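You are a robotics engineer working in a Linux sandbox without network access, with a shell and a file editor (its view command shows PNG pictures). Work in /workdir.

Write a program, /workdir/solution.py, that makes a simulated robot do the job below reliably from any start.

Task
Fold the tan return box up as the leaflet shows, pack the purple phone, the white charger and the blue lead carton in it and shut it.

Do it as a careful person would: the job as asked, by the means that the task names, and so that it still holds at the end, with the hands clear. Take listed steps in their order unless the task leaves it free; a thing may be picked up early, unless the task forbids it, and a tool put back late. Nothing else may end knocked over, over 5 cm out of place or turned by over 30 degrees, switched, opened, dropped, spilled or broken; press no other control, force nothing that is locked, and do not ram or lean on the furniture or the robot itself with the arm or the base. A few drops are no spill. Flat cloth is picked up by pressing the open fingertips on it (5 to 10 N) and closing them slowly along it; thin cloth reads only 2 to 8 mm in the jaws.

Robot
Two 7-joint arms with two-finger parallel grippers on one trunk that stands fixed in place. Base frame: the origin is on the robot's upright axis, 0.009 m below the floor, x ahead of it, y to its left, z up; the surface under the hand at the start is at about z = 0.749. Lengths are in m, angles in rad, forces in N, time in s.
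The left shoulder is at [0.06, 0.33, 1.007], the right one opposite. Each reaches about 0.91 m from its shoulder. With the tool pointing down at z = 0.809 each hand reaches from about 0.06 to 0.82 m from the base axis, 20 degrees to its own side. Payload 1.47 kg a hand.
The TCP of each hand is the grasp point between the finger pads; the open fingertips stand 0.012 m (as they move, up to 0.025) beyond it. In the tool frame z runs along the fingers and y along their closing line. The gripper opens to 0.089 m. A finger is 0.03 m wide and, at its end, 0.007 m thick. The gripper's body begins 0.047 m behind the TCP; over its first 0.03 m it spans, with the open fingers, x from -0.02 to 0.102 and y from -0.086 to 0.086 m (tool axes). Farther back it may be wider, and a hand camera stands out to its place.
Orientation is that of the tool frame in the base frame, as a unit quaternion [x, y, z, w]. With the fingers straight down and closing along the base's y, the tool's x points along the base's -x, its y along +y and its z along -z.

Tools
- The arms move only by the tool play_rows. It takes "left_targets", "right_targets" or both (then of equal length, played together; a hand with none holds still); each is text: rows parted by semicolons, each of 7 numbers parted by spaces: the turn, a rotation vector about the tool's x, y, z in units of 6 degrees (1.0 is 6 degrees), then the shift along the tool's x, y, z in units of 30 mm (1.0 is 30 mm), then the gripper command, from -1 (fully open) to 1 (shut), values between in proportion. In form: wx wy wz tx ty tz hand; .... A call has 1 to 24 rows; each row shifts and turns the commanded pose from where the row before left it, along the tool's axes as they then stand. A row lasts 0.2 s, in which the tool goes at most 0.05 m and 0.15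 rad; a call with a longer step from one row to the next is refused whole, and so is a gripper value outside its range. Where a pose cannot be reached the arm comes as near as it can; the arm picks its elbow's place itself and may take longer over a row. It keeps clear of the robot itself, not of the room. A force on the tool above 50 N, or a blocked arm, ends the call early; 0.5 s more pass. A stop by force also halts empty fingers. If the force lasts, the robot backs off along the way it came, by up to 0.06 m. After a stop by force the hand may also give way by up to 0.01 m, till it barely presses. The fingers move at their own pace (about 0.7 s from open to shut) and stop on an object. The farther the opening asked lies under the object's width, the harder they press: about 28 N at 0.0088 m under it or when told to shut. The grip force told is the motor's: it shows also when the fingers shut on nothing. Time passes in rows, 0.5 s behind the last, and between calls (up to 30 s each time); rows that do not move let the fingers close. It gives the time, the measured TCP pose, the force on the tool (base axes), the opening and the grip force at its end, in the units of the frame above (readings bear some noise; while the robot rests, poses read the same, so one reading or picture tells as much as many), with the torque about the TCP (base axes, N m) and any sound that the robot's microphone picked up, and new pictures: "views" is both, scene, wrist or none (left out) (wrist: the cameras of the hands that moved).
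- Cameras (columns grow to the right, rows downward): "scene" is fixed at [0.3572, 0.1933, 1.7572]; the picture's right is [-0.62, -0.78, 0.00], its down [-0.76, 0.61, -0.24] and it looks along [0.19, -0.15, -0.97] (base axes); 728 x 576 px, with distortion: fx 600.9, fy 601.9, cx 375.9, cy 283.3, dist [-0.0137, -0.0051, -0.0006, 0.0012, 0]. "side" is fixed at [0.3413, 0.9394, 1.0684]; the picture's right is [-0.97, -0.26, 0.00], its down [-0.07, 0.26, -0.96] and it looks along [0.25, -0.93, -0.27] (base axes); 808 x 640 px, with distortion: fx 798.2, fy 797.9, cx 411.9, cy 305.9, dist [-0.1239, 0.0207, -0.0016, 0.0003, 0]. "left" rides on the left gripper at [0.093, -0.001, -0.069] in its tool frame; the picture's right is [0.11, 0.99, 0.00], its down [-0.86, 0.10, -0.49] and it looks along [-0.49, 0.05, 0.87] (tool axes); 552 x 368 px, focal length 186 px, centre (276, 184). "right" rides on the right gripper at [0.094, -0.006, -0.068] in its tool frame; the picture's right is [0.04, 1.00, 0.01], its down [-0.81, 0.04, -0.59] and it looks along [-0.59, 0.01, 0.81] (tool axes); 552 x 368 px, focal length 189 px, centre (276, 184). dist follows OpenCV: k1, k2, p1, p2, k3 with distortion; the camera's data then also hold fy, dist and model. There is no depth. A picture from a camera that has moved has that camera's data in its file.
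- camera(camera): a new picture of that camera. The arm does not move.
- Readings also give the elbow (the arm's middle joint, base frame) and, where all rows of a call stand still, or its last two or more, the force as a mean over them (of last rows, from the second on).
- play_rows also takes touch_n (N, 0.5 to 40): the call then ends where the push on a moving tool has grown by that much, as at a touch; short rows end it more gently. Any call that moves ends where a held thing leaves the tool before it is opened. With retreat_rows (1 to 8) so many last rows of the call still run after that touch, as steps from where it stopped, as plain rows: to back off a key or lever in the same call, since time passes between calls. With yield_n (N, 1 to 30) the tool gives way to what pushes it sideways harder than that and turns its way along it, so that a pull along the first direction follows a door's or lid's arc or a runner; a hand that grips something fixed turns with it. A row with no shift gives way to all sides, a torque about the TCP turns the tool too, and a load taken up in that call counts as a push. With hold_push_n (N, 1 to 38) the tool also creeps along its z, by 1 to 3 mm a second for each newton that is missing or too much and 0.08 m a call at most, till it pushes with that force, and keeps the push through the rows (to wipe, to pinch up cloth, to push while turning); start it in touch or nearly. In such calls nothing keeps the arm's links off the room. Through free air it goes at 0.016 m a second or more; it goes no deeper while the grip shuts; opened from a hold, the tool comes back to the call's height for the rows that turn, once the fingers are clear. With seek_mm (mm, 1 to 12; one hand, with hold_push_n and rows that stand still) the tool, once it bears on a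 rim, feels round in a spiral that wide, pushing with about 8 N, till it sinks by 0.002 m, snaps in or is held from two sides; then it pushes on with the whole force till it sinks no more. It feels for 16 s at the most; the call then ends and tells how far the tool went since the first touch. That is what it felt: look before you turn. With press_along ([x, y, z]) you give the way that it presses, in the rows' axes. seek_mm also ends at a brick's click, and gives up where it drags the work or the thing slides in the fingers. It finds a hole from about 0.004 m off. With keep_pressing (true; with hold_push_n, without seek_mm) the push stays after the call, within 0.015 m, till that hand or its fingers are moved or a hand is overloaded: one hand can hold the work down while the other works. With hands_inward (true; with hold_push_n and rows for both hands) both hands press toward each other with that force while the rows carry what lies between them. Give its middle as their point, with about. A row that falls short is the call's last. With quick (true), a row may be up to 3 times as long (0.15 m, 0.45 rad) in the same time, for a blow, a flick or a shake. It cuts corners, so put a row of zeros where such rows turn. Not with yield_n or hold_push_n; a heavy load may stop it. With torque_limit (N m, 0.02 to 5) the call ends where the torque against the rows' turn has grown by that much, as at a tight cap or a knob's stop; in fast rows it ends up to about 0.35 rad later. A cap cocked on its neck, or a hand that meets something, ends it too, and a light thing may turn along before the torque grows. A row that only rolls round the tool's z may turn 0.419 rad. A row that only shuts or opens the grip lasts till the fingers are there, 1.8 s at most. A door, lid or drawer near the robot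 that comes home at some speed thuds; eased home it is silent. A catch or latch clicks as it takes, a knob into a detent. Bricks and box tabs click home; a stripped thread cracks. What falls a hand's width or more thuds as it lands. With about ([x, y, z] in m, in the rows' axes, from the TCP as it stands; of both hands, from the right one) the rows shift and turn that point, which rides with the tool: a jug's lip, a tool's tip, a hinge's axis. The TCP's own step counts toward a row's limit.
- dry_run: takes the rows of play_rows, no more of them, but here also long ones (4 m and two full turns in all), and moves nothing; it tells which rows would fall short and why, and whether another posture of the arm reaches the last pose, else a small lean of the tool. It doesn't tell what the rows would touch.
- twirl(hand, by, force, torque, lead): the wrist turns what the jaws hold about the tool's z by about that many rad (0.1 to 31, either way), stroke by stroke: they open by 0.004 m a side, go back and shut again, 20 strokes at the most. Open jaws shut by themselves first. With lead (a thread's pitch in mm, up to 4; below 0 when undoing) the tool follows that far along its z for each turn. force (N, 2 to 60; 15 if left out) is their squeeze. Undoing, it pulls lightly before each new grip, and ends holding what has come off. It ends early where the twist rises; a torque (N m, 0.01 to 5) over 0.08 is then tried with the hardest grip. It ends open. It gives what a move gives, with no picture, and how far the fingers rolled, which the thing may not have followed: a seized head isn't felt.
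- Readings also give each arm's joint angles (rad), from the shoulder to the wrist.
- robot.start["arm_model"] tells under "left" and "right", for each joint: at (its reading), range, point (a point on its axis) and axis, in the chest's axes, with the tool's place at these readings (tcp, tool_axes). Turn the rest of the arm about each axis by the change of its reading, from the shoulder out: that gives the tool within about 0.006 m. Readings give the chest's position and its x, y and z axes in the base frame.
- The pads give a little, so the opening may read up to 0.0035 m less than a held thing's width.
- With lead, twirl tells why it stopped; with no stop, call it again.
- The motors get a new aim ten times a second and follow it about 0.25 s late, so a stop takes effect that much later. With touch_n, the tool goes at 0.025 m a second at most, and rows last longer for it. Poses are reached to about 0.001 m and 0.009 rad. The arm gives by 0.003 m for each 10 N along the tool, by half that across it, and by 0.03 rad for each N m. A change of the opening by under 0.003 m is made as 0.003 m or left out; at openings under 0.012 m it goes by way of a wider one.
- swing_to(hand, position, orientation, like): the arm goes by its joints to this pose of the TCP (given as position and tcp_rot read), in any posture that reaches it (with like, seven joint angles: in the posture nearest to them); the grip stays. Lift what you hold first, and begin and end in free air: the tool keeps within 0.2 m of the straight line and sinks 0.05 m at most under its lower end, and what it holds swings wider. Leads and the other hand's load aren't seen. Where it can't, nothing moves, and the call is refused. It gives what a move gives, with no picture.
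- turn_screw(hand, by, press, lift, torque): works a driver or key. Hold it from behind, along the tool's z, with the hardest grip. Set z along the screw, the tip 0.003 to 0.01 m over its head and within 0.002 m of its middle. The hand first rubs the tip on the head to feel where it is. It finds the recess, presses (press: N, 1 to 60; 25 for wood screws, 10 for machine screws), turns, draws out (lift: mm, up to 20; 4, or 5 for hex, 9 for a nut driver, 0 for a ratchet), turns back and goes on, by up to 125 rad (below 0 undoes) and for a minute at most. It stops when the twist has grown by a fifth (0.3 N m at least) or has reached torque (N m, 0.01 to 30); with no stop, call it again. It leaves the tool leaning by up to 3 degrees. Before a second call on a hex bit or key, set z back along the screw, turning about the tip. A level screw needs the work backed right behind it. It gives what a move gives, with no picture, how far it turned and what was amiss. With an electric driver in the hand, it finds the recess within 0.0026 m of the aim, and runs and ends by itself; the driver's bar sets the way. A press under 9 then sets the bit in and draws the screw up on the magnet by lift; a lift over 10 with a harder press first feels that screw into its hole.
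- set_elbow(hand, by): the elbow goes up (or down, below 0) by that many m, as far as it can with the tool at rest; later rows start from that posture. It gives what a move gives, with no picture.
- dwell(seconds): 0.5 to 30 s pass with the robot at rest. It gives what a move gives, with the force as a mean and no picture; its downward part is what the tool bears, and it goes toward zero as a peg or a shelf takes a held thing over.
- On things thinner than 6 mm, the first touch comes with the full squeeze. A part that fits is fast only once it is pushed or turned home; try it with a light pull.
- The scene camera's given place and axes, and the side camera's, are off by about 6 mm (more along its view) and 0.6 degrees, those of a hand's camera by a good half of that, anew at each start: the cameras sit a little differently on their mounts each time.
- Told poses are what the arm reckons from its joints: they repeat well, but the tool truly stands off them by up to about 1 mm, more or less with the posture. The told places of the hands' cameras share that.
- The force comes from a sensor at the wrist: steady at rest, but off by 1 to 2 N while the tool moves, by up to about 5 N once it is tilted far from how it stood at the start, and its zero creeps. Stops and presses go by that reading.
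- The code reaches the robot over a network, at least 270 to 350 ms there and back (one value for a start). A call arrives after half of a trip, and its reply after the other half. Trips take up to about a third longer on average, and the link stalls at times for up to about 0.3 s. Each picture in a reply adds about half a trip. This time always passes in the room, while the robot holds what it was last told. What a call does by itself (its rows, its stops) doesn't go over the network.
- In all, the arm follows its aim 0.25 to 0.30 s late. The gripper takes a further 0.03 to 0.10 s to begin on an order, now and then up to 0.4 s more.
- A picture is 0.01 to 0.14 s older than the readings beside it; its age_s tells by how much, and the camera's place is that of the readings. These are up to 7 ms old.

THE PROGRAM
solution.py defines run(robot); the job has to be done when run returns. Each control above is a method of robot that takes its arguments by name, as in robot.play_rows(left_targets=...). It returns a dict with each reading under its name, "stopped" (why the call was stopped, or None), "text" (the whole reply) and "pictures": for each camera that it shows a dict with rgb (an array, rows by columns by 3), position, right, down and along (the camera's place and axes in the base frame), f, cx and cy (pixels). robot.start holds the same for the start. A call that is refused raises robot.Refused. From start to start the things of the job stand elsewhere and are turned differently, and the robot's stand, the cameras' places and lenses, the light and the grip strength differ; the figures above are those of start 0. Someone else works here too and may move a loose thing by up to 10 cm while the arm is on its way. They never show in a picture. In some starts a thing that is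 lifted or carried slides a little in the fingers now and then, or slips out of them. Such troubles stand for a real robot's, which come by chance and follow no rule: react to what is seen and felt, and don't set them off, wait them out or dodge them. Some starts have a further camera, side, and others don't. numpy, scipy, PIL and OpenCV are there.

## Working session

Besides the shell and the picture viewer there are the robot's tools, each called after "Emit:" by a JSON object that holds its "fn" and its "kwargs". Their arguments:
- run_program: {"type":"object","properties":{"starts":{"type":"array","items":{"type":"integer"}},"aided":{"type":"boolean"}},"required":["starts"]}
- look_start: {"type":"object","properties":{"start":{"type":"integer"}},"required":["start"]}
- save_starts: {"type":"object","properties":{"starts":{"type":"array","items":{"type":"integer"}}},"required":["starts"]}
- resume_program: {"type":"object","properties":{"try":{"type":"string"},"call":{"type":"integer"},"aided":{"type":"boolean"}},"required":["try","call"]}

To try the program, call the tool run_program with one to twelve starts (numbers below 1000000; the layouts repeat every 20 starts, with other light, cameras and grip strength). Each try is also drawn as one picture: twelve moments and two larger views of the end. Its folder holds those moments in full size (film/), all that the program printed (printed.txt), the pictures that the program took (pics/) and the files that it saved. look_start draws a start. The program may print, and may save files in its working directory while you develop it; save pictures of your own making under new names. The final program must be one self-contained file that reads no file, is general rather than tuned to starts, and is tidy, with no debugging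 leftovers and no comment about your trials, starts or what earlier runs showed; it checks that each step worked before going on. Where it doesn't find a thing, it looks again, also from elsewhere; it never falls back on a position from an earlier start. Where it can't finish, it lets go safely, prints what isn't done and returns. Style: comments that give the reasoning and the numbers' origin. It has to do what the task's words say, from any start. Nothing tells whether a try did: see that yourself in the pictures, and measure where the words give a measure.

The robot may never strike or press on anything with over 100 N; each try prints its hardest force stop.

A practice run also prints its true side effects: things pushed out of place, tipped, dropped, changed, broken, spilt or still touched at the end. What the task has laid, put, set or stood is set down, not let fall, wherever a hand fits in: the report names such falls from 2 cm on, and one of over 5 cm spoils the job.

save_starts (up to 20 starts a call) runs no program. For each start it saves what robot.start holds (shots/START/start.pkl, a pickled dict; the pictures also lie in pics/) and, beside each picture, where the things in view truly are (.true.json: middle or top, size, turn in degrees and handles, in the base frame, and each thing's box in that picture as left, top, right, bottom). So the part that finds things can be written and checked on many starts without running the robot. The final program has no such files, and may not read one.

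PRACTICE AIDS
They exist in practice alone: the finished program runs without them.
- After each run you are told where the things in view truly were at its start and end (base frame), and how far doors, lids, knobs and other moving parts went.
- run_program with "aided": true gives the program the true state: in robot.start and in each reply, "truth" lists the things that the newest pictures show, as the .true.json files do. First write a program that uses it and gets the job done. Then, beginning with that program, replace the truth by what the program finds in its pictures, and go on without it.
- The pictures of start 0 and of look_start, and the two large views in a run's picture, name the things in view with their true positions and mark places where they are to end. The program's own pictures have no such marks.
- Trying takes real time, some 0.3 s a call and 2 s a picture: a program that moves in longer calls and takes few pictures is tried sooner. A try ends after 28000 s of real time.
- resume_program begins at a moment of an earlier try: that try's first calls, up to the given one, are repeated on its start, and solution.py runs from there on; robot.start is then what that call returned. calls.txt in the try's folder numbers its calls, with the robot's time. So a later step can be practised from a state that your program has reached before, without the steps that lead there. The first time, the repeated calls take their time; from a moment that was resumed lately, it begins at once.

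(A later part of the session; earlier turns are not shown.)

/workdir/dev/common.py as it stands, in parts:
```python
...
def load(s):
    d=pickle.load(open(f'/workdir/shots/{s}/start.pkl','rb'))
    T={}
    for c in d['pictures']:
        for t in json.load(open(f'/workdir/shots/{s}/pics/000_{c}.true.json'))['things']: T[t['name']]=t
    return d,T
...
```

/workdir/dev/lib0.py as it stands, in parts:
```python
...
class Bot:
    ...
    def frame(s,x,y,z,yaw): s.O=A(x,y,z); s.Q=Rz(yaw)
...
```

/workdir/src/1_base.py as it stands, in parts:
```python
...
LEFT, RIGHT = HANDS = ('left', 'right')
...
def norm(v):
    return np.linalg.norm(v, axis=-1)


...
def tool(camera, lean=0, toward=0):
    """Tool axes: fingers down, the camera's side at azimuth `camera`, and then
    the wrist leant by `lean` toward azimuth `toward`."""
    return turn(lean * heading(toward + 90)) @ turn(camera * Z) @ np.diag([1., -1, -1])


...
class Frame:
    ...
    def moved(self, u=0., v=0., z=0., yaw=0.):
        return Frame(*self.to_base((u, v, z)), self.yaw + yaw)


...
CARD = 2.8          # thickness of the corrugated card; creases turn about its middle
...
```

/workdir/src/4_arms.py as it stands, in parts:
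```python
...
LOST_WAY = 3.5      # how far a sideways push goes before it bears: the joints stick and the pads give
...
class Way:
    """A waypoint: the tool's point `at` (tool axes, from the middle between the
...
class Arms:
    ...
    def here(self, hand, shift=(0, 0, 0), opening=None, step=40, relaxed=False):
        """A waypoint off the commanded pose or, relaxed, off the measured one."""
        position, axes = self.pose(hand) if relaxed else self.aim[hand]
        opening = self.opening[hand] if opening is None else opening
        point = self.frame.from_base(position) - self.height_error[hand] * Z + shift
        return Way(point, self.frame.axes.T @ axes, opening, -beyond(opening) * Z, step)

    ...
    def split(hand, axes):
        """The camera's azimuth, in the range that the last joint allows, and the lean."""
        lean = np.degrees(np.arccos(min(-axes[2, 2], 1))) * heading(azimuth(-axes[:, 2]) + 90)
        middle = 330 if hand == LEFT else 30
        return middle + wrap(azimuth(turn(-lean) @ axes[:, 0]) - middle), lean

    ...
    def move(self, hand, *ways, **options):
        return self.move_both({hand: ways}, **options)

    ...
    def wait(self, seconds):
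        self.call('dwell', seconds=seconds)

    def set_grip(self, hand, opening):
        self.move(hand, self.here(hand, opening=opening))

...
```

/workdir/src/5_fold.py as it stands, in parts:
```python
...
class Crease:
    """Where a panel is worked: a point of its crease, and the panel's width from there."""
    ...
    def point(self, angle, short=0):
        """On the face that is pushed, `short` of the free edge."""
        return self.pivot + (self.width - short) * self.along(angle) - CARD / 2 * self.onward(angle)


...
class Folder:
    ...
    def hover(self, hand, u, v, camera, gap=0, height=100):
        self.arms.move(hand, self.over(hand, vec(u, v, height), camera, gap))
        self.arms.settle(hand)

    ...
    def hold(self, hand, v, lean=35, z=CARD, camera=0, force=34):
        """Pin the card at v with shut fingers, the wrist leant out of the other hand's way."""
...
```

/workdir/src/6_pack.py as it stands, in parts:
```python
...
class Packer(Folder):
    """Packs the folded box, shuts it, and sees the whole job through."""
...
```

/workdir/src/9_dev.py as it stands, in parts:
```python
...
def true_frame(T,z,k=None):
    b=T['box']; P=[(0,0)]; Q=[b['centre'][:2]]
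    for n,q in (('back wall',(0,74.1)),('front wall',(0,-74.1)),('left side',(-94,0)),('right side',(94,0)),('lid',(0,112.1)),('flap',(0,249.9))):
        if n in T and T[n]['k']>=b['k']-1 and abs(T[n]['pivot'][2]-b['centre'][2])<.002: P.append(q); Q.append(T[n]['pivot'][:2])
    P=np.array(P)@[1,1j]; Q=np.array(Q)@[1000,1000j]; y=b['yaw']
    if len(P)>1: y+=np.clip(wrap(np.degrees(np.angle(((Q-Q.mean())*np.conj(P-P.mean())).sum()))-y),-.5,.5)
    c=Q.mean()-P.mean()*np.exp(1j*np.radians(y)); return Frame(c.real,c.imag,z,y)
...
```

```bash
cd /workdir && cat > dev/jt.py <<'EOF'
import pickle,sys,glob,numpy as np
np.set_printoptions(precision=3,suppress=True,linewidth=200)
r,s=sys.argv[1].split('.'); d=glob.glob('/workdir/runs/%03d_start%s/'%(int(r),s))[0]
f=open(d+'log.pkl','rb'); a,b=int(sys.argv[2]),int(sys.argv[3]); h=sys.argv[4] if len(sys.argv)>4 else 'right'
while True:
    try: n,o=pickle.load(f)
    except EOFError: break
    if a<=n<=b: print(n,np.array(o[h+'_joint angles']),np.array(o[h+'_elbow']),np.array(o[h+'_position']))
EOF
python3 dev/jt.py 72.39 140 170; python3 dev/jt.py 72.6 250 266; python3 - <<'EOF'
import pickle
s=pickle.load(open('/workdir/shots/0/start.pkl','rb'))
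print(s['arm_model'])
EOF
grep -n "out of reach" runs/072_start39/printed.txt | head
```

```text
141 [ 0.89   0.745 -0.148  1.459  0.126  0.944  2.238] [ 0.215 -0.151  1.187] [0.512 0.116 0.803]
142 [ 0.89   0.747 -0.15   1.457  0.126  0.944  2.238] [ 0.215 -0.151  1.187] [0.512 0.116 0.803]
143 [ 0.904  0.661 -0.154  1.48   0.12   1.007  2.25 ] [ 0.203 -0.161  1.206] [0.5   0.116 0.843]
144 [ 0.702  1.007 -0.138  1.189  0.195  0.457  2.04 ] [ 0.275 -0.158  1.119] [0.703 0.117 0.804]
145 [ 0.703  1.007 -0.14   1.19   0.194  0.459  2.04 ] [ 0.275 -0.158  1.12 ] [0.702 0.116 0.804]
146 [ 0.691  0.986 -0.145  1.108  0.19   0.571  2.039] [ 0.275 -0.162  1.125] [0.711 0.117 0.841]
147 [ 0.757  0.885 -0.166  1.04   0.148  1.154  2.131] [ 0.255 -0.158  1.152] [0.61  0.104 0.869]
150 [ 0.515  0.761  0.096  1.234 -0.068  1.152  0.585] [ 0.266 -0.208  1.183] [0.612 0.03  0.868]
153 [ 0.501  0.859  0.117  1.274 -0.03   0.984  0.572] [ 0.281 -0.202  1.159] [0.613 0.047 0.801]
154 [ 0.463  0.827  0.12   1.381 -0.024  0.901  0.529] [ 0.282 -0.212  1.167] [0.613 0.024 0.784]
155 [ 0.552  0.888  0.122  1.126 -0.031  1.089  0.613] [ 0.278 -0.188  1.152] [0.611 0.085 0.835]
156 [ 0.642  1.108  0.117  0.757 -0.042  1.232  0.675] [ 0.285 -0.154  1.091] [0.608 0.141 0.825]
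157 [ 0.642  1.108  0.119  0.759 -0.042  1.23   0.675] [ 0.285 -0.154  1.091] [0.608 0.141 0.825]
158 [ 0.531  0.826  0.12   1.166 -0.026  1.115  0.593] [ 0.273 -0.198  1.167] [0.612 0.068 0.857]
161 [ 0.656  1.133  0.084  0.73  -0.077  1.283  0.688] [ 0.285 -0.151  1.084] [0.61  0.123 0.814]
162 [ 0.71   1.415  0.017  0.281 -0.094  1.499  0.693] [ 0.285 -0.135  1.   ] [0.609 0.12  0.785]
163 [ 0.71   1.417  0.016  0.279 -0.094  1.501  0.693] [ 0.285 -0.135  1.   ] [0.608 0.119 0.785]
164 [ 0.667  1.52   0.058 -0.072 -0.051  1.691  0.634] [ 0.29  -0.145  0.969] [0.612 0.103 0.841]
165 [ 0.667  1.52   0.058 -0.072 -0.051  1.691  0.635] [ 0.29  -0.145  0.969] [0.612 0.103 0.841]
166 [ 0.674  1.398  0.056 -0.019 -0.049  1.763  0.644] [ 0.291 -0.142  1.006] [0.604 0.103 0.9  ]
167 [ 0.663  1.412  0.054 -0.059 -0.051  1.796  0.632] [ 0.293 -0.144  1.001] [0.604 0.093 0.904]
168 [ 0.663  1.412  0.054 -0.059 -0.051  1.796  0.632] [ 0.293 -0.144  1.001] [0.604 0.093 0.904]
169 [ 0.663  1.412  0.054 -0.059 -0.051  1.796  0.632] [ 0.293 -0.144  1.001] [0.604 0.093 0.904]
170 [ 0.66   1.417  0.054 -0.073 -0.051  1.805  0.628] [ 0.293 -0.145  1.   ] [0.605 0.09  0.905]
250 [0.162 0.248 0.45  2.236 0.463 0.482 0.283] [ 0.173 -0.288  1.279] [ 0.467 -0.005  0.844]
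251 [-0.138  0.431  0.307  1.78  -0.154  0.963 -1.084] [ 0.228 -0.337  1.252] [ 0.618 -0.256  0.869]
253 [ 0.079  0.398  0.058  1.801 -0.028  0.939  0.407] [ 0.221 -0.314  1.257] [ 0.617 -0.257  0.872]
255 [ 0.295  0.401 -0.187  1.803  0.089  0.941  1.902] [ 0.218 -0.292  1.257] [ 0.616 -0.257  0.872]
257 [ 0.     0.759  0.346  1.26  -0.26   1.155 -0.951] [ 0.297 -0.312  1.186] [ 0.7   -0.183  0.873]
259 [ 0.188  0.74   0.059  1.255 -0.042  1.152  0.506] [ 0.291 -0.283  1.188] [ 0.699 -0.182  0.872]
261 [ 0.354  0.754 -0.194  1.241  0.143  1.168  1.984] [ 0.287 -0.257  1.185] [ 0.699 -0.181  0.872]
263 [ 0.349  1.21  -0.145  0.389 -0.045  1.733  1.454] [ 0.337 -0.237  1.062] [ 0.705 -0.164  0.878]
264 [ 0.349  1.208 -0.147  0.393 -0.045  1.731  1.456] [ 0.337 -0.237  1.062] [ 0.705 -0.164  0.878]
265 [ 0.349  1.208 -0.147  0.393 -0.045  1.731  1.456] [ 0.337 -0.237  1.062] [ 0.705 -0.164  0.878]
266 [ 0.398 -0.171  0.     2.344 -0.002  0.969  0.485] [ 0.062 -0.329  1.305] [ 0.432 -0.173  0.927]
{'left': {'at': [2.17154, -0.76149, -1.60972, 1.6448, -0.7648, 1.48911, -2.51694], 'range': [[-3.05433, 3.05433], [-2.02458, 2.05949], [-3.05433, 3.05433], [-0.05236, 3.15905], [-3.05433, 3.05433], [-1.65806, 3.10669], [-3.05433, 3.05433]], 'point': [[0.06, 0.33, 0.0], [0.06, 0.33, 0.0], [0.1743, 0.4968, 0.2121], [0.2184, 0.4684, 0.2106], [0.5305, 0.3099, 0.2389], [0.5305, 0.3099, 0.2389], [0.5923, 0.2655, 0.142]], 'axis': [[0.0, 0.0, -1.0], [0.8249, -0.5652, 0.0], [-0.39, -0.5693, -0.7238], [0.3766, 0.6186, -0.6895], [-0.8092, 0.5821, 0.0803], [0.584, 0.8117, 0.0008], [-0.0016, 0.0001, 1.0]], 'slides': [False, False, False, False, False, False, False], 'tcp': [0.5926, 0.2655, -0.0078], 'tool_axes': [[-1.0, -0.0009, -0.0016], [-0.0009, 1.0, -0.0001], [0.0016, -0.0001, -1.0]]}, 'right':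 {'at': [0.97232, -0.17558, -0.46164, 2.06699, -0.08255, 1.2329, -2.5974], 'range': [[-3.05433, 3.05433], [-2.02458, 2.05949], [-3.05433, 3.05433], [-0.05236, 3.15905], [-3.05433, 3.05433], [-1.65806, 3.10669], [-3.05433, 3.05433]], 'point': [[0.06, -0.33, 0.0], [0.06, -0.33, 0.0], [0.0312, -0.3723, 0.2885], [0.0766, -0.3472, 0.2967], [0.3782, -0.1721, 0.2562], [0.3782, -0.1721, 0.2562], [0.4433, -0.1327, 0.1592]], 'axis': [[0.0, 0.0, 1.0], [-0.8262, 0.5633, 0.0], [-0.0984, -0.1443, 0.9846], [-0.4928, 0.8667, 0.0778], [0.8072, 0.4887, -0.3312], [-0.5179, 0.8554, -0.0001], [0.0003, 0.0001, -1.0]], 'slides': [False, False, False, False, False, False, False], 'tcp': [0.4433, -0.1327, 0.0094], 'tool_axes': [[-1.0, -0.0002, -0.0003], [-0.0002, 1.0, 0.0001], [0.0003, 0.0001, -1.0]]}}
4:Trying to fold and lock the front: right hand out of reach, approached as far as the arm can: row 10 (row 10: joint 4 at its end (1 is at the shoulder); short by 0.009 m and 0.0 rad).
5:Trying to fold and lock the front: right hand out of reach, approached as far as the arm can: row 1 (row 1: joint 4 at its end (1 is at the shoulder); short by 0.023 m and 0.0 rad).
6:Trying to fold and lock the front: right hand out of reach, approached as far as the arm can: row 1 (row 1: joint 4 at its end (1 is at the shoulder); short by 0.028 m and 0.0 rad).
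7:Trying to fold and lock the front: right hand out of reach, approached as far as the arm can: row 1 (row 1: joint 4 at its end (1 is at the shoulder); short by 0.027 m and 0.0 rad).
27:<run_path>.Trouble: right hand out of reach, approached as far as the arm can: row 1 (row 1: joint 4 at its end (1 is at the shoulder); short by 0.036 m and 0.0 rad)
```

```bash
cd /workdir && ./t 72.1 'right side up' -a | cut -c1-230; echo; ./t 72.5 54 62 -a | cut -c1-230;  echo; ./t 72.27 58 66 -a | cut -c1-230; echo;  ./t 72.12 60 70 -a | cut -c1-230
```

```text
===== fold the right side up
[51] hold L:-20.7,269.9,169.9 F0.0,-0.3,-0.1 g30.0/0 R:-0.3,-41.3,87.6 F0.2,-0.1,-0.1 g0.0/23 |  | box -0.4,-0.1 -0
   look err [0.8 0.5] -0.06
[54] hold l:-21.1,269.1,170.4 F-0.1,-0.3,-0.2 g30.0/0 R:-0.2,-41.0,4.0 F-1.6,-3.2,32.7 g0.0/22 |  | box -0.5,-0.8 -0
[55] hover L:94.2,29.7,100.3 F0.0,-0.4,0.0 g80.4/0 r:-0.1,-41.0,4.0 F-1.5,-2.6,32.4 g0.0/23 |  | box -0.5,-0.8 -0
   look err [0.7 0.3] 0.06 RS=0(0.0)
[58] pinch L:97.7,30.5,1.1 F-0.3,-0.0,10.5 g82.3/5 r:-0.3,-40.5,4.0 F-1.1,-2.4,32.3 g0.0/22 |  | box -0.7,-0.5 -0
[59] pinch L:97.6,30.4,1.3 F-3.7,0.6,16.1 g69.9/8 r:-0.3,-40.5,4.0 F-0.8,-2.3,31.9 g0.0/22 |  | box -0.7,-0.5 -0
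[60] pinch L:94.0,31.9,-2.0 F-0.3,0.2,3.0 g58.4/1 r:-0.8,-40.5,5.5 F-0.5,-0.9,3.2 g0.0/22 | RS=2 | box -1.8,0.4 1 stopped in row 10 (left hand): the held thing left the tool; the commanded pose is now the measu
[61] pinch L:95.7,30.0,8.1 F0.1,-0.2,0.1 g79.6/0 R:-0.8,-40.5,3.7 F-4.2,-4.6,36.8 g0.0/23 |  | box -1.8,0.4 1
[62] bend L:114.8,29.8,3.9 F-0.6,0.0,1.7 g43.7/0 r:-0.8,-40.5,3.7 F-4.0,-4.7,36.8 g0.0/23 |  | box -1.8,0.4 1
[63] bend L:54.6,29.6,23.0 F0.0,-0.2,0.2 g43.7/0 r:-0.9,-40.0,3.8 F-3.8,-3.8,37.4 g0.0/22 | RS=7 | box -2.8,0.3 1
[64] wait l:54.5,29.7,22.8 F-0.2,-0.1,0.2 g43.7/0 r:-0.9,-40.0,3.8 F-3.5,-3.6,37.0 g0.0/22 |  | box -2.8,0.3 1
[65] bend L:90.4,29.9,72.9 F-0.2,-0.1,-0.1 g43.7/0 r:-0.9,-40.0,3.8 F-3.1,-3.3,36.5 g0.0/23 |  | box -2.8,0.3 1
!!!!! TROUBLE the right side didn't come up
[66] withdraw L:90.0,29.7,72.5 F-0.3,-0.1,-0.1 g53.6/0 R:-0.6,-39.8,4.9 F-2.1,-2.0,6.5 g0.0/23 |  | box -1.8,0.4 1
[67] withdraw L:80.7,30.3,130.6 F-0.3,-0.3,0.0 g53.6/0 R:-19.6,-39.1,126.8 F0.1,0.0,-0.1 g0.0/22 |  | box -1.8,0.4 1
[68] withdraw L:-20.6,270.4,168.5 F0.1,-0.6,0.0 g29.6/0 R:-19.4,-189.6,168.4 F0.0,-0.3,0.0 g30.0/0 |  | box -1.8,0.4 1
   look err [0.7 0.4] -0.10 RS=4(6.6)
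[71] hold L:-20.4,270.3,168.3 F0.0,-0.2,0.2 g29.6/0 R:0.6,-40.6,86.0 F-0.1,-0.0,-0.1 g0.0/22 |  | box -0.6,-0.8 0
   look err [0.6 0.7] -0.07 RS=4(6.6)
[74] hold l:-20.6,269.8,168.7 F-0.4,-0.2,0.0 g29.6/0 R:-0.0,-40.0,4.0 F-1.0,-3.5,33.1 g0.0/23 |  | box -0.5,-0.0 0
[75] hover L:95.8,31.1,98.6 F-0.0,0.2,-0.2 g80.0/0 r:-0.0,-40.0,4.0 F-1.3,-3.6,33.2 g0.0/23 |  | box -0.5,-0.0 0
   look err [0.8 0.1] 0.01 RS=4(6.6)
[78] pinch L:97.1,30.6,1.2 F0.5,-0.0,10.6 g81.7/4 r:-0.2,-39.8,4.0 F-0.7,-3.1,32.6 g0.0/22 |  | box -0.6,0.1 0
[79] pinch L:97.6,30.1,1.3 F-2.1,0.7,16.3 g69.3/7 r:-0.1,-39.8,4.0 F-0.4,-2.8,32.3 g0.0/22 |  | box -0.6,0.1 0
[80] pinch L:97.4,32.3,1.0 F0.6,2.5,3.9 g57.5/3 r:0.1,-39.7,4.9 F-2.2,-1.7,5.1 g0.4/0 | RS=8 | box -7.6,-0.6 1 stopped in row 5 (right hand): the force on the tool passed its limit at 50 N (the readings are fro
!!!!! TROUBLE stopped in row 5 (right hand): the force on the tool passed its limit at 50 N (the readings are from after the stop); the commanded pose is now the measured one
[81] withdraw L:95.7,31.0,2.1 F-0.0,0.4,2.3 g68.0/0 R:0.3,-39.5,4.9 F-1.5,-1.6,4.5 g0.0/0 |  | box -7.6,-0.6 1
[82] withdraw L:76.7,30.7,129.0 F-0.1,-0.2,0.0 g67.2/0 R:-18.9,-38.8,128.1 F0.2,0.0,-0.1 g0.0/0 |  | box -7.6,-0.6 1
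[83] withdraw L:-21.2,268.3,167.9 F0.3,0.0,0.0 g30.0/0 R:-20.6,-189.4,169.1 F-0.1,-0.2,0.0 g30.0/0 |  | box -7.6,-0.6 1
   look err [0.4 0.3] -0.05 RS=9(8.2)
[86] hold L:-21.7,268.0,167.4 F0.1,0.1,0.1 g30.0/0 R:0.2,-40.6,86.7 F0.1,-0.2,0.5 g0.0/23 |  | box -0.7,-0.8 0
   look err [0.7 0.4] 0.07 RS=8(8.2)
[89] hold l:-22.1,267.8,167.7 F-0.1,-0.1,0.2 g30.0/0 R:0.1,-40.4,3.8 F-1.3,-2.3,34.8 g0.0/23 |  | box -0.9,0.1 -0
[90] hover L:94.2,27.8,98.1 F-0.3,0.5,0.0 g79.6/0 r:0.2,-40.4,3.9 F-1.3,-1.8,34.7 g0.0/23 |  | box -0.9,0.1 -0
   look err [0.5 0.2] 0.16 RS=8(8.2)
[93] pinch L:96.4,29.2,1.2 F-0.2,0.1,9.6 g81.3/5 r:0.2,-40.3,3.9 F-1.0,-1.8,34.8 g0.0/23 |  | box -0.9,0.1 -0
[94] pinch L:97.2,29.1,1.2 F-1.1,0.5,15.1 g68.0/6 r:0.2,-40.3,3.9 F-0.9,-1.9,34.6 g0.0/23 |  | box -0.9,0.1 -0
[95] pinch L:101.6,32.3,1.6 F1.7,0.4,0.9 g53.6/1 r:-2.0,-40.5,5.5 F-1.0,-2.0,4.0 g0.0/22 | RS=14 | box -5.9,-0.3 2 stopped in row 10 (left hand): the held thing left the tool; the commanded pose is now the meas
[96] pinch L:96.2,29.3,8.6 F-0.1,-0.1,0.2 g80.4/0 R:-1.7,-40.4,3.8 F-5.5,-6.0,39.5 g0.0/23 | RS=7 | box -5.9,-0.3 2
[97] bend L:114.6,29.7,3.8 F0.0,-0.4,0.4 g44.3/0 r:-1.7,-40.4,3.8 F-5.3,-6.1,39.4 g0.0/23 |  | box -5.9,-0.3 2
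[98] bend L:56.4,29.1,27.3 F3.4,-0.4,3.4 g45.1/2 r:-1.7,-40.3,3.8 F-5.4,-5.9,39.6 g0.0/22 | RS=110 | box -5.9,-0.3 2
[99] wait l:56.1,29.0,27.2 F3.3,-0.1,3.4 g45.1/2 r:-1.7,-40.3,3.8 F-5.3,-5.7,39.3 g0.0/22 |  | box -5.9,-0.3 2
[100] bend L:89.9,29.9,73.8 F-0.1,0.1,-0.5 g44.3/0 r:-1.7,-40.2,3.8 F-4.8,-5.6,38.8 g0.0/22 | RS=60 | box -5.9,-0.3 2
[101] overbend L:71.0,29.3,17.3 F2.6,1.1,23.9 g0.0/22 r:-1.5,-40.1,3.9 F-4.2,-5.1,38.2 g0.0/23 | RBE=-16 RFE=-16 RS=143 | box -5.9,-0.3 2
[102] wait l:69.0,29.3,12.4 F1.7,0.7,16.6 g0.0/22 r:-1.5,-40.0,3.9 F-4.4,-5.1,38.6 g0.0/22 | RBE=-57 RFE=-57 RS=155 | box -5.9,-0.3 2
[103] overbend L:109.8,29.8,72.8 F-0.1,-0.2,0.0 g0.0/22 r:-1.5,-40.0,3.9 F-4.5,-4.9,38.8 g0.0/22 | RBE=-32 RFE=-32 RS=85 | box -5.9,-0.3 2
[104] hover L:1.4,59.8,99.2 F-0.2,-0.1,0.2 g0.0/22 r:-1.4,-39.9,3.9 F-4.7,-5.2,38.9 g0.0/22 |  | box -5.9,-0.3 2
   look err [0.6 0.3] 0.01 RS=86(85.0)

[54] hold l:-20.8,269.9,170.1 F0.0,0.0,-0.1 g30.0/0 R:-0.7,-40.9,3.9 F-3.8,-3.5,27.6 g0.0/23 |  | box 0.9,-0.9 -0
[55] hover L:95.5,30.6,99.9 F-0.4,-0.2,-0.2 g79.9/0 r:-0.6,-40.8,3.9 F-3.3,-2.7,27.0 g0.0/23 |  | box 0.9,-0.9 -0
   look err [-0.1  0.4] -0.01 RS=0(0.0)
[58] pinch L:96.2,30.0,0.8 F0.6,-0.1,8.8 g81.0/4 r:-0.9,-40.4,3.9 F-3.0,-2.9,27.0 g0.0/22 |  | box 0.5,-0.5 -0
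[59] pinch L:97.3,30.0,1.4 F-1.0,0.8,15.5 g68.8/8 r:-0.9,-40.4,3.9 F-2.7,-2.7,26.6 g0.0/22 |  | box 0.5,-0.5 -0
[60] pinch L:96.6,30.5,5.4 F0.2,0.4,1.1 g58.1/0 r:-0.6,-39.7,5.3 F-0.6,-0.5,2.4 g0.0/0 | RS=5 | box 0.7,0.5 1 stopped in row 7 (right hand): the force on the tool passed its limit at 50 N (the readings are from
!!!!! TROUBLE stopped in row 7 (right hand): the force on the tool passed its limit at 50 N (the readings are from after the stop); the commanded pose is now the measured one
[61] withdraw L:96.4,30.2,9.5 F0.7,-0.5,1.4 g68.8/0 R:-0.6,-39.2,5.6 F-1.0,-0.8,3.1 g0.0/0 |  | box 0.7,0.5 1
[62] withdraw L:78.5,30.5,128.3 F-0.4,0.3,-0.4 g68.4/0 R:-18.9,-40.0,127.7 F0.1,-0.5,-0.3 g0.0/0 |  | box 0.7,0.5 1

[59] hold l:-20.0,270.6,170.6 F0.2,0.2,0.3 g30.4/0 R:-0.9,-41.4,3.8 F0.3,-3.1,38.3 g0.0/21 |  | box 0.2,-0.7 -0
[60] hover L:95.7,30.1,100.4 F0.4,0.3,0.5 g79.6/0 r:-0.9,-41.4,3.8 F0.2,-2.1,37.9 g0.0/21 |  | box 0.2,-0.7 -0
   look err [ 0.3 -0. ] -0.01 RS=0(0.0)
[63] pinch L:95.7,29.8,1.0 F0.6,-0.5,8.8 g80.7/3 r:-1.4,-41.2,3.8 F0.4,-2.8,38.0 g0.0/21 |  | box -0.4,0.6 -0
[64] pinch L:97.4,29.7,1.2 F0.3,0.2,14.2 g68.1/5 r:-1.4,-41.2,3.8 F0.6,-2.6,38.1 g0.0/22 |  | box -0.4,0.6 -0
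[65] pinch L:96.8,30.5,8.9 F0.5,-0.2,0.3 g59.6/0 r:-1.0,-40.1,4.5 F-0.3,-1.0,4.1 g0.5/0 | RS=8 | box -0.4,0.6 1 stopped in row 8 (right hand): the force on the tool passed its limit at 50 N (the readings are fr
!!!!! TROUBLE stopped in row 8 (right hand): the force on the tool passed its limit at 50 N (the readings are from after the stop); the commanded pose is now the measured one
[66] withdraw L:97.2,29.7,14.1 F0.5,0.0,0.4 g69.7/0 R:-1.0,-40.0,4.6 F-0.5,-1.0,4.8 g0.0/0 |  | box -0.4,0.6 1

[60] hover L:96.6,31.3,100.5 F-0.2,0.2,0.2 g79.5/0 r:0.2,-41.1,3.8 F-1.1,-2.7,29.9 g0.0/23 |  | box -0.7,-0.6 0
   look err [ 0.9 -0.8] -0.02 RS=0(0.0)
[63] pinch L:96.5,31.0,1.0 F0.6,0.2,9.5 g81.3/4 r:-0.3,-39.6,3.8 F-0.3,-2.3,29.2 g0.0/23 |  | box -1.3,0.8 0
[64] pinch L:97.3,30.6,1.2 F-2.6,0.7,15.8 g70.1/8 r:-0.3,-39.6,3.8 F0.1,-2.3,29.2 g0.0/23 |  | box -1.3,0.8 0
[65] pinch L:96.4,30.4,9.1 F0.2,0.1,0.3 g79.5/0 r:-1.0,-39.4,3.9 F-2.0,-2.4,30.2 g0.0/22 | RS=3 | box -2.3,0.9 0
[66] bend L:115.0,30.7,3.5 F0.2,0.4,0.1 g43.5/0 r:-1.0,-39.3,3.9 F-2.1,-2.0,30.4 g0.0/22 |  | box -2.3,0.9 0
[67] bend L:54.4,29.9,24.5 F0.2,0.2,0.1 g43.5/0 r:-1.2,-39.1,3.9 F-2.0,-2.5,30.5 g0.0/22 |  | box -2.3,0.9 1
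[68] wait l:54.6,30.4,24.1 F0.2,0.5,0.2 g43.5/0 r:-1.2,-39.1,3.9 F-2.1,-2.5,30.5 g0.0/22 |  | box -2.3,0.9 1
[69] bend L:90.2,29.9,74.7 F0.2,0.5,-0.2 g43.5/0 r:-1.2,-39.1,3.9 F-1.7,-2.0,30.4 g0.0/23 |  | box -2.3,0.9 1
!!!!! TROUBLE the right side didn't come up
[70] withdraw L:90.3,30.1,76.0 F0.2,0.6,0.0 g53.6/0 R:-0.9,-39.0,5.5 F-0.1,-0.5,3.8 g0.0/23 |  | box -2.2,1.9 1
```

```bash
cd /workdir && ./s 70 | grep pinch | cut -c1-100; ./s 71 | grep pinch | cut -c1-100; grep -h "hardest\|force stop" runs/072_*/*.txt | head -20; ls runs/072_start1
```

```text
070_start11 820s err1.6 pinch 8 13 11 11 | RS88 LS88 RBE88,LBE84 RFE84,LFE85 RS88,LS89 clickclick FW
070_start18 856s err1.8 pinch 10 9 15 0 0 0 20 | RS88 LS88 RBE83,LBE82 RFE84,LFE86 RS89,LS88 clickcl
070_start19 450s err1.2 pinch 8 13 | RS88 LS88 RBE86,LBE85 RFE86,LFE87 RS83,LS88 
070_start2 758s err1.8 pinch 10 13 16 | RS87 LS88 RBE85,LBE83 RFE84,LFE82 RS88,LS88 clickclick FW90,
070_start7 692s err111.6 pinch 7 12 18 10 | RS88 LS88 RBE85,LBE86 RFE85,LFE83 RS88,LS89 clickclick F
071_start19 365s err3.0 pinch | clickclick FW90,WT87,IW92
calls.txt
film
film.png
log.pkl
pics
printed.txt
solution.py
states.pkl
trace.txt
views.pkl
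```

```bash
cd /workdir && cat mk && cat dev/ed.py && cat > src/e6.py <<'EOF'
def pinch_v(self, crease, camera, V):
    arms, out, rise = self.arms, crease.outward, 19
    side = np.sign(tool(camera)[:, 1] @ out)
    def way(z, gap, squeeze=0, press=26, up=0, off=0, step=40, inward=0, share=1):
        angle = np.degrees(np.arcsin(z / crease.width))
        edge = crease.point(angle) * (1, 1, 0) + (z + up) * Z + off * out
        axes = tool(camera, np.degrees(np.arcsin((CARD - z) / (gap + 5))) + .3 * (z == 0), crease.out)
        y = share*(-gap / 2 - 5)
        return Way(edge + side * (y - gap / 2) * axes[:, 1], axes, gap, (0, side * y, 0), step, -press * Z - inward * out, squeeze)
    if V[0]=='old':
        arms.move(LEFT, way(0, 80, press=0, up=25, off=4), way(0, 80, press=0, up=6, off=4, step=30),
                  way(0, 80, press=0, off=4, step=3), way(0, 80, press=10, off=4, step=3, share=0))
        arms.set_grip(LEFT, 70)
        lift = [way(rise * part, 73 - 3.3 * k, 6.3, inward=3) for k, part in enumerate((.25, .55, .8, 1))]
        arms.move(LEFT, way(1.2, 76.5, 6.5), *lift, *lift[-1:] * 6, way(.65 * rise, 65, 5, 20),
                  way(.4 * rise, 67, 3, 10), way(5, 76, press=0, off=4), way(0, 80, press=0, up=8, off=5))
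        return
    _, G, sq, more, pull, press = V
    arms.move(LEFT, way(0, G, press=0, up=25, off=4), way(0, G, press=0, up=6, off=4, step=30),
              way(0, G, press=3, off=4, step=3, share=-.5), *[way(0, G, press=3, off=-LOST_WAY, step=3, inward=5, share=-.5)]*2,
              *[way(0, G, press=press, off=-2, inward=pull, step=4, share=.8)]*2)
    arms.set_grip(LEFT, G-sq)
    lift = [way(rise * part, G - more*(k>0) - more*(k>2), sq, press, off=-2, inward=pull) for k, part in enumerate((.25, .55, .8, 1))]
    arms.move(LEFT, *lift, *lift[-1:] * 6, way(.65 * rise, G-2*more, sq, 20),
              way(.4 * rise, G-more, 3, 10), way(5, G, press=0, off=4), way(0, G, press=0, up=8, off=5))
VS=[('old',),('a',78,4,0,4,26),('b',78,6.5,0,4,26),('c',78,4,3.1,4,26),('d',78,6.5,3.1,4,32),('e',78,3.1,0,9,26)]
def exp(self, side):
    arms=self.arms; T=self.robot.T; z=arms.frame.origin[2]
    for V in VS:
        res=[]
        for name,du in (('right side',1.5),('right side',-1.5),('left side',1.5),('left side',-1.5)):
            c=Crease(name,30,38); note=''
            print('=====',V,name,du,file=self.robot.f)
            self.hold(RIGHT,-45)
            arms.frame=true_frame(T,z).moved(*(du*c.outward)[:2]); o=arms.frame.origin.copy(); a0=T[name]['now']
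            self.hover(LEFT,*c.point(0,36)[:2],90,80,40)
            try: pinch_v(self,c,90,V)
            except Trouble as t:
                note='!'; self.holding=(RIGHT,0); arms.move(LEFT,arms.here(LEFT,20*Z,80))
            res.append('%.0f>%.0f%s'%(a0,T[name]['now'],note)); arms.frame=true_frame(T,z)
            if norm(arms.frame.origin-o)>4: res[-1]+='m'
            p=c.point(0,8)*(1,1,0)+CARD*Z; s=np.sign(tool(90)[:,1]@c.outward)
            w=lambda up,f=0,st=6: Way(p+up*Z,tool(90,3,c.out),78,(0,42*s,0),st,-f*Z)
            arms.move(LEFT,arms.here(LEFT,12*Z),w(18,0,20),w(0),*[w(0,10,4)]*14); arms.wait(3); arms.move(LEFT,w(25,0,15))
        print(V,*res)
    raise SystemExit
Packer.fold_side=exp
EOF
./mk e6 && echo ok
```

```text
#!/usr/bin/env python3
"mk [driver|final] [run stage]"
import sys,glob,pickle
a=sys.argv; src=''.join(open(f).read() for f in sorted(glob.glob('/workdir/src/[1-8]_*.py')))
if a[1]!='final':
    st,base,frm=None,0,None
    if len(a)>2:
        d=glob.glob('/workdir/runs/%03d_start%s/'%(int(a[2].split('.')[0]),(a[2].split('.')+['*'])[1]))[0]; f=open(d+'states.pkl','rb'); frm=a[3]
        while st is None:
            name,n,s=pickle.load(f)
            if frm in name: st,base=s,n
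        print('resume',d.split('/')[-2],'call',base)
    src+=f'\nSTATE={st!r}\nBASE={base}\nFROM={(a[4] if len(a)>4 else frm)!r}\n'+open('/workdir/src/9_dev.py').read()+open(f'/workdir/src/{a[1]}.py').read()
open('/workdir/solution.py','w').write(src); compile(src,'solution.py','exec')
def P(k):
    import glob; return glob.glob(f'/workdir/src/{k}*.py')[0]
def sub(k,a,b):
    p=P(k); s=open(p).read(); assert s.count(a)==1,(p,a,s.count(a)); open(p,'w').write(s.replace(a,b))
def between(k,a,b,new):
    p=P(k); s=open(p).read(); i=s.index(a); j=s.index(b,i) if b else len(s); open(p,'w').write(s[:i]+new+s[j:])
ok
```

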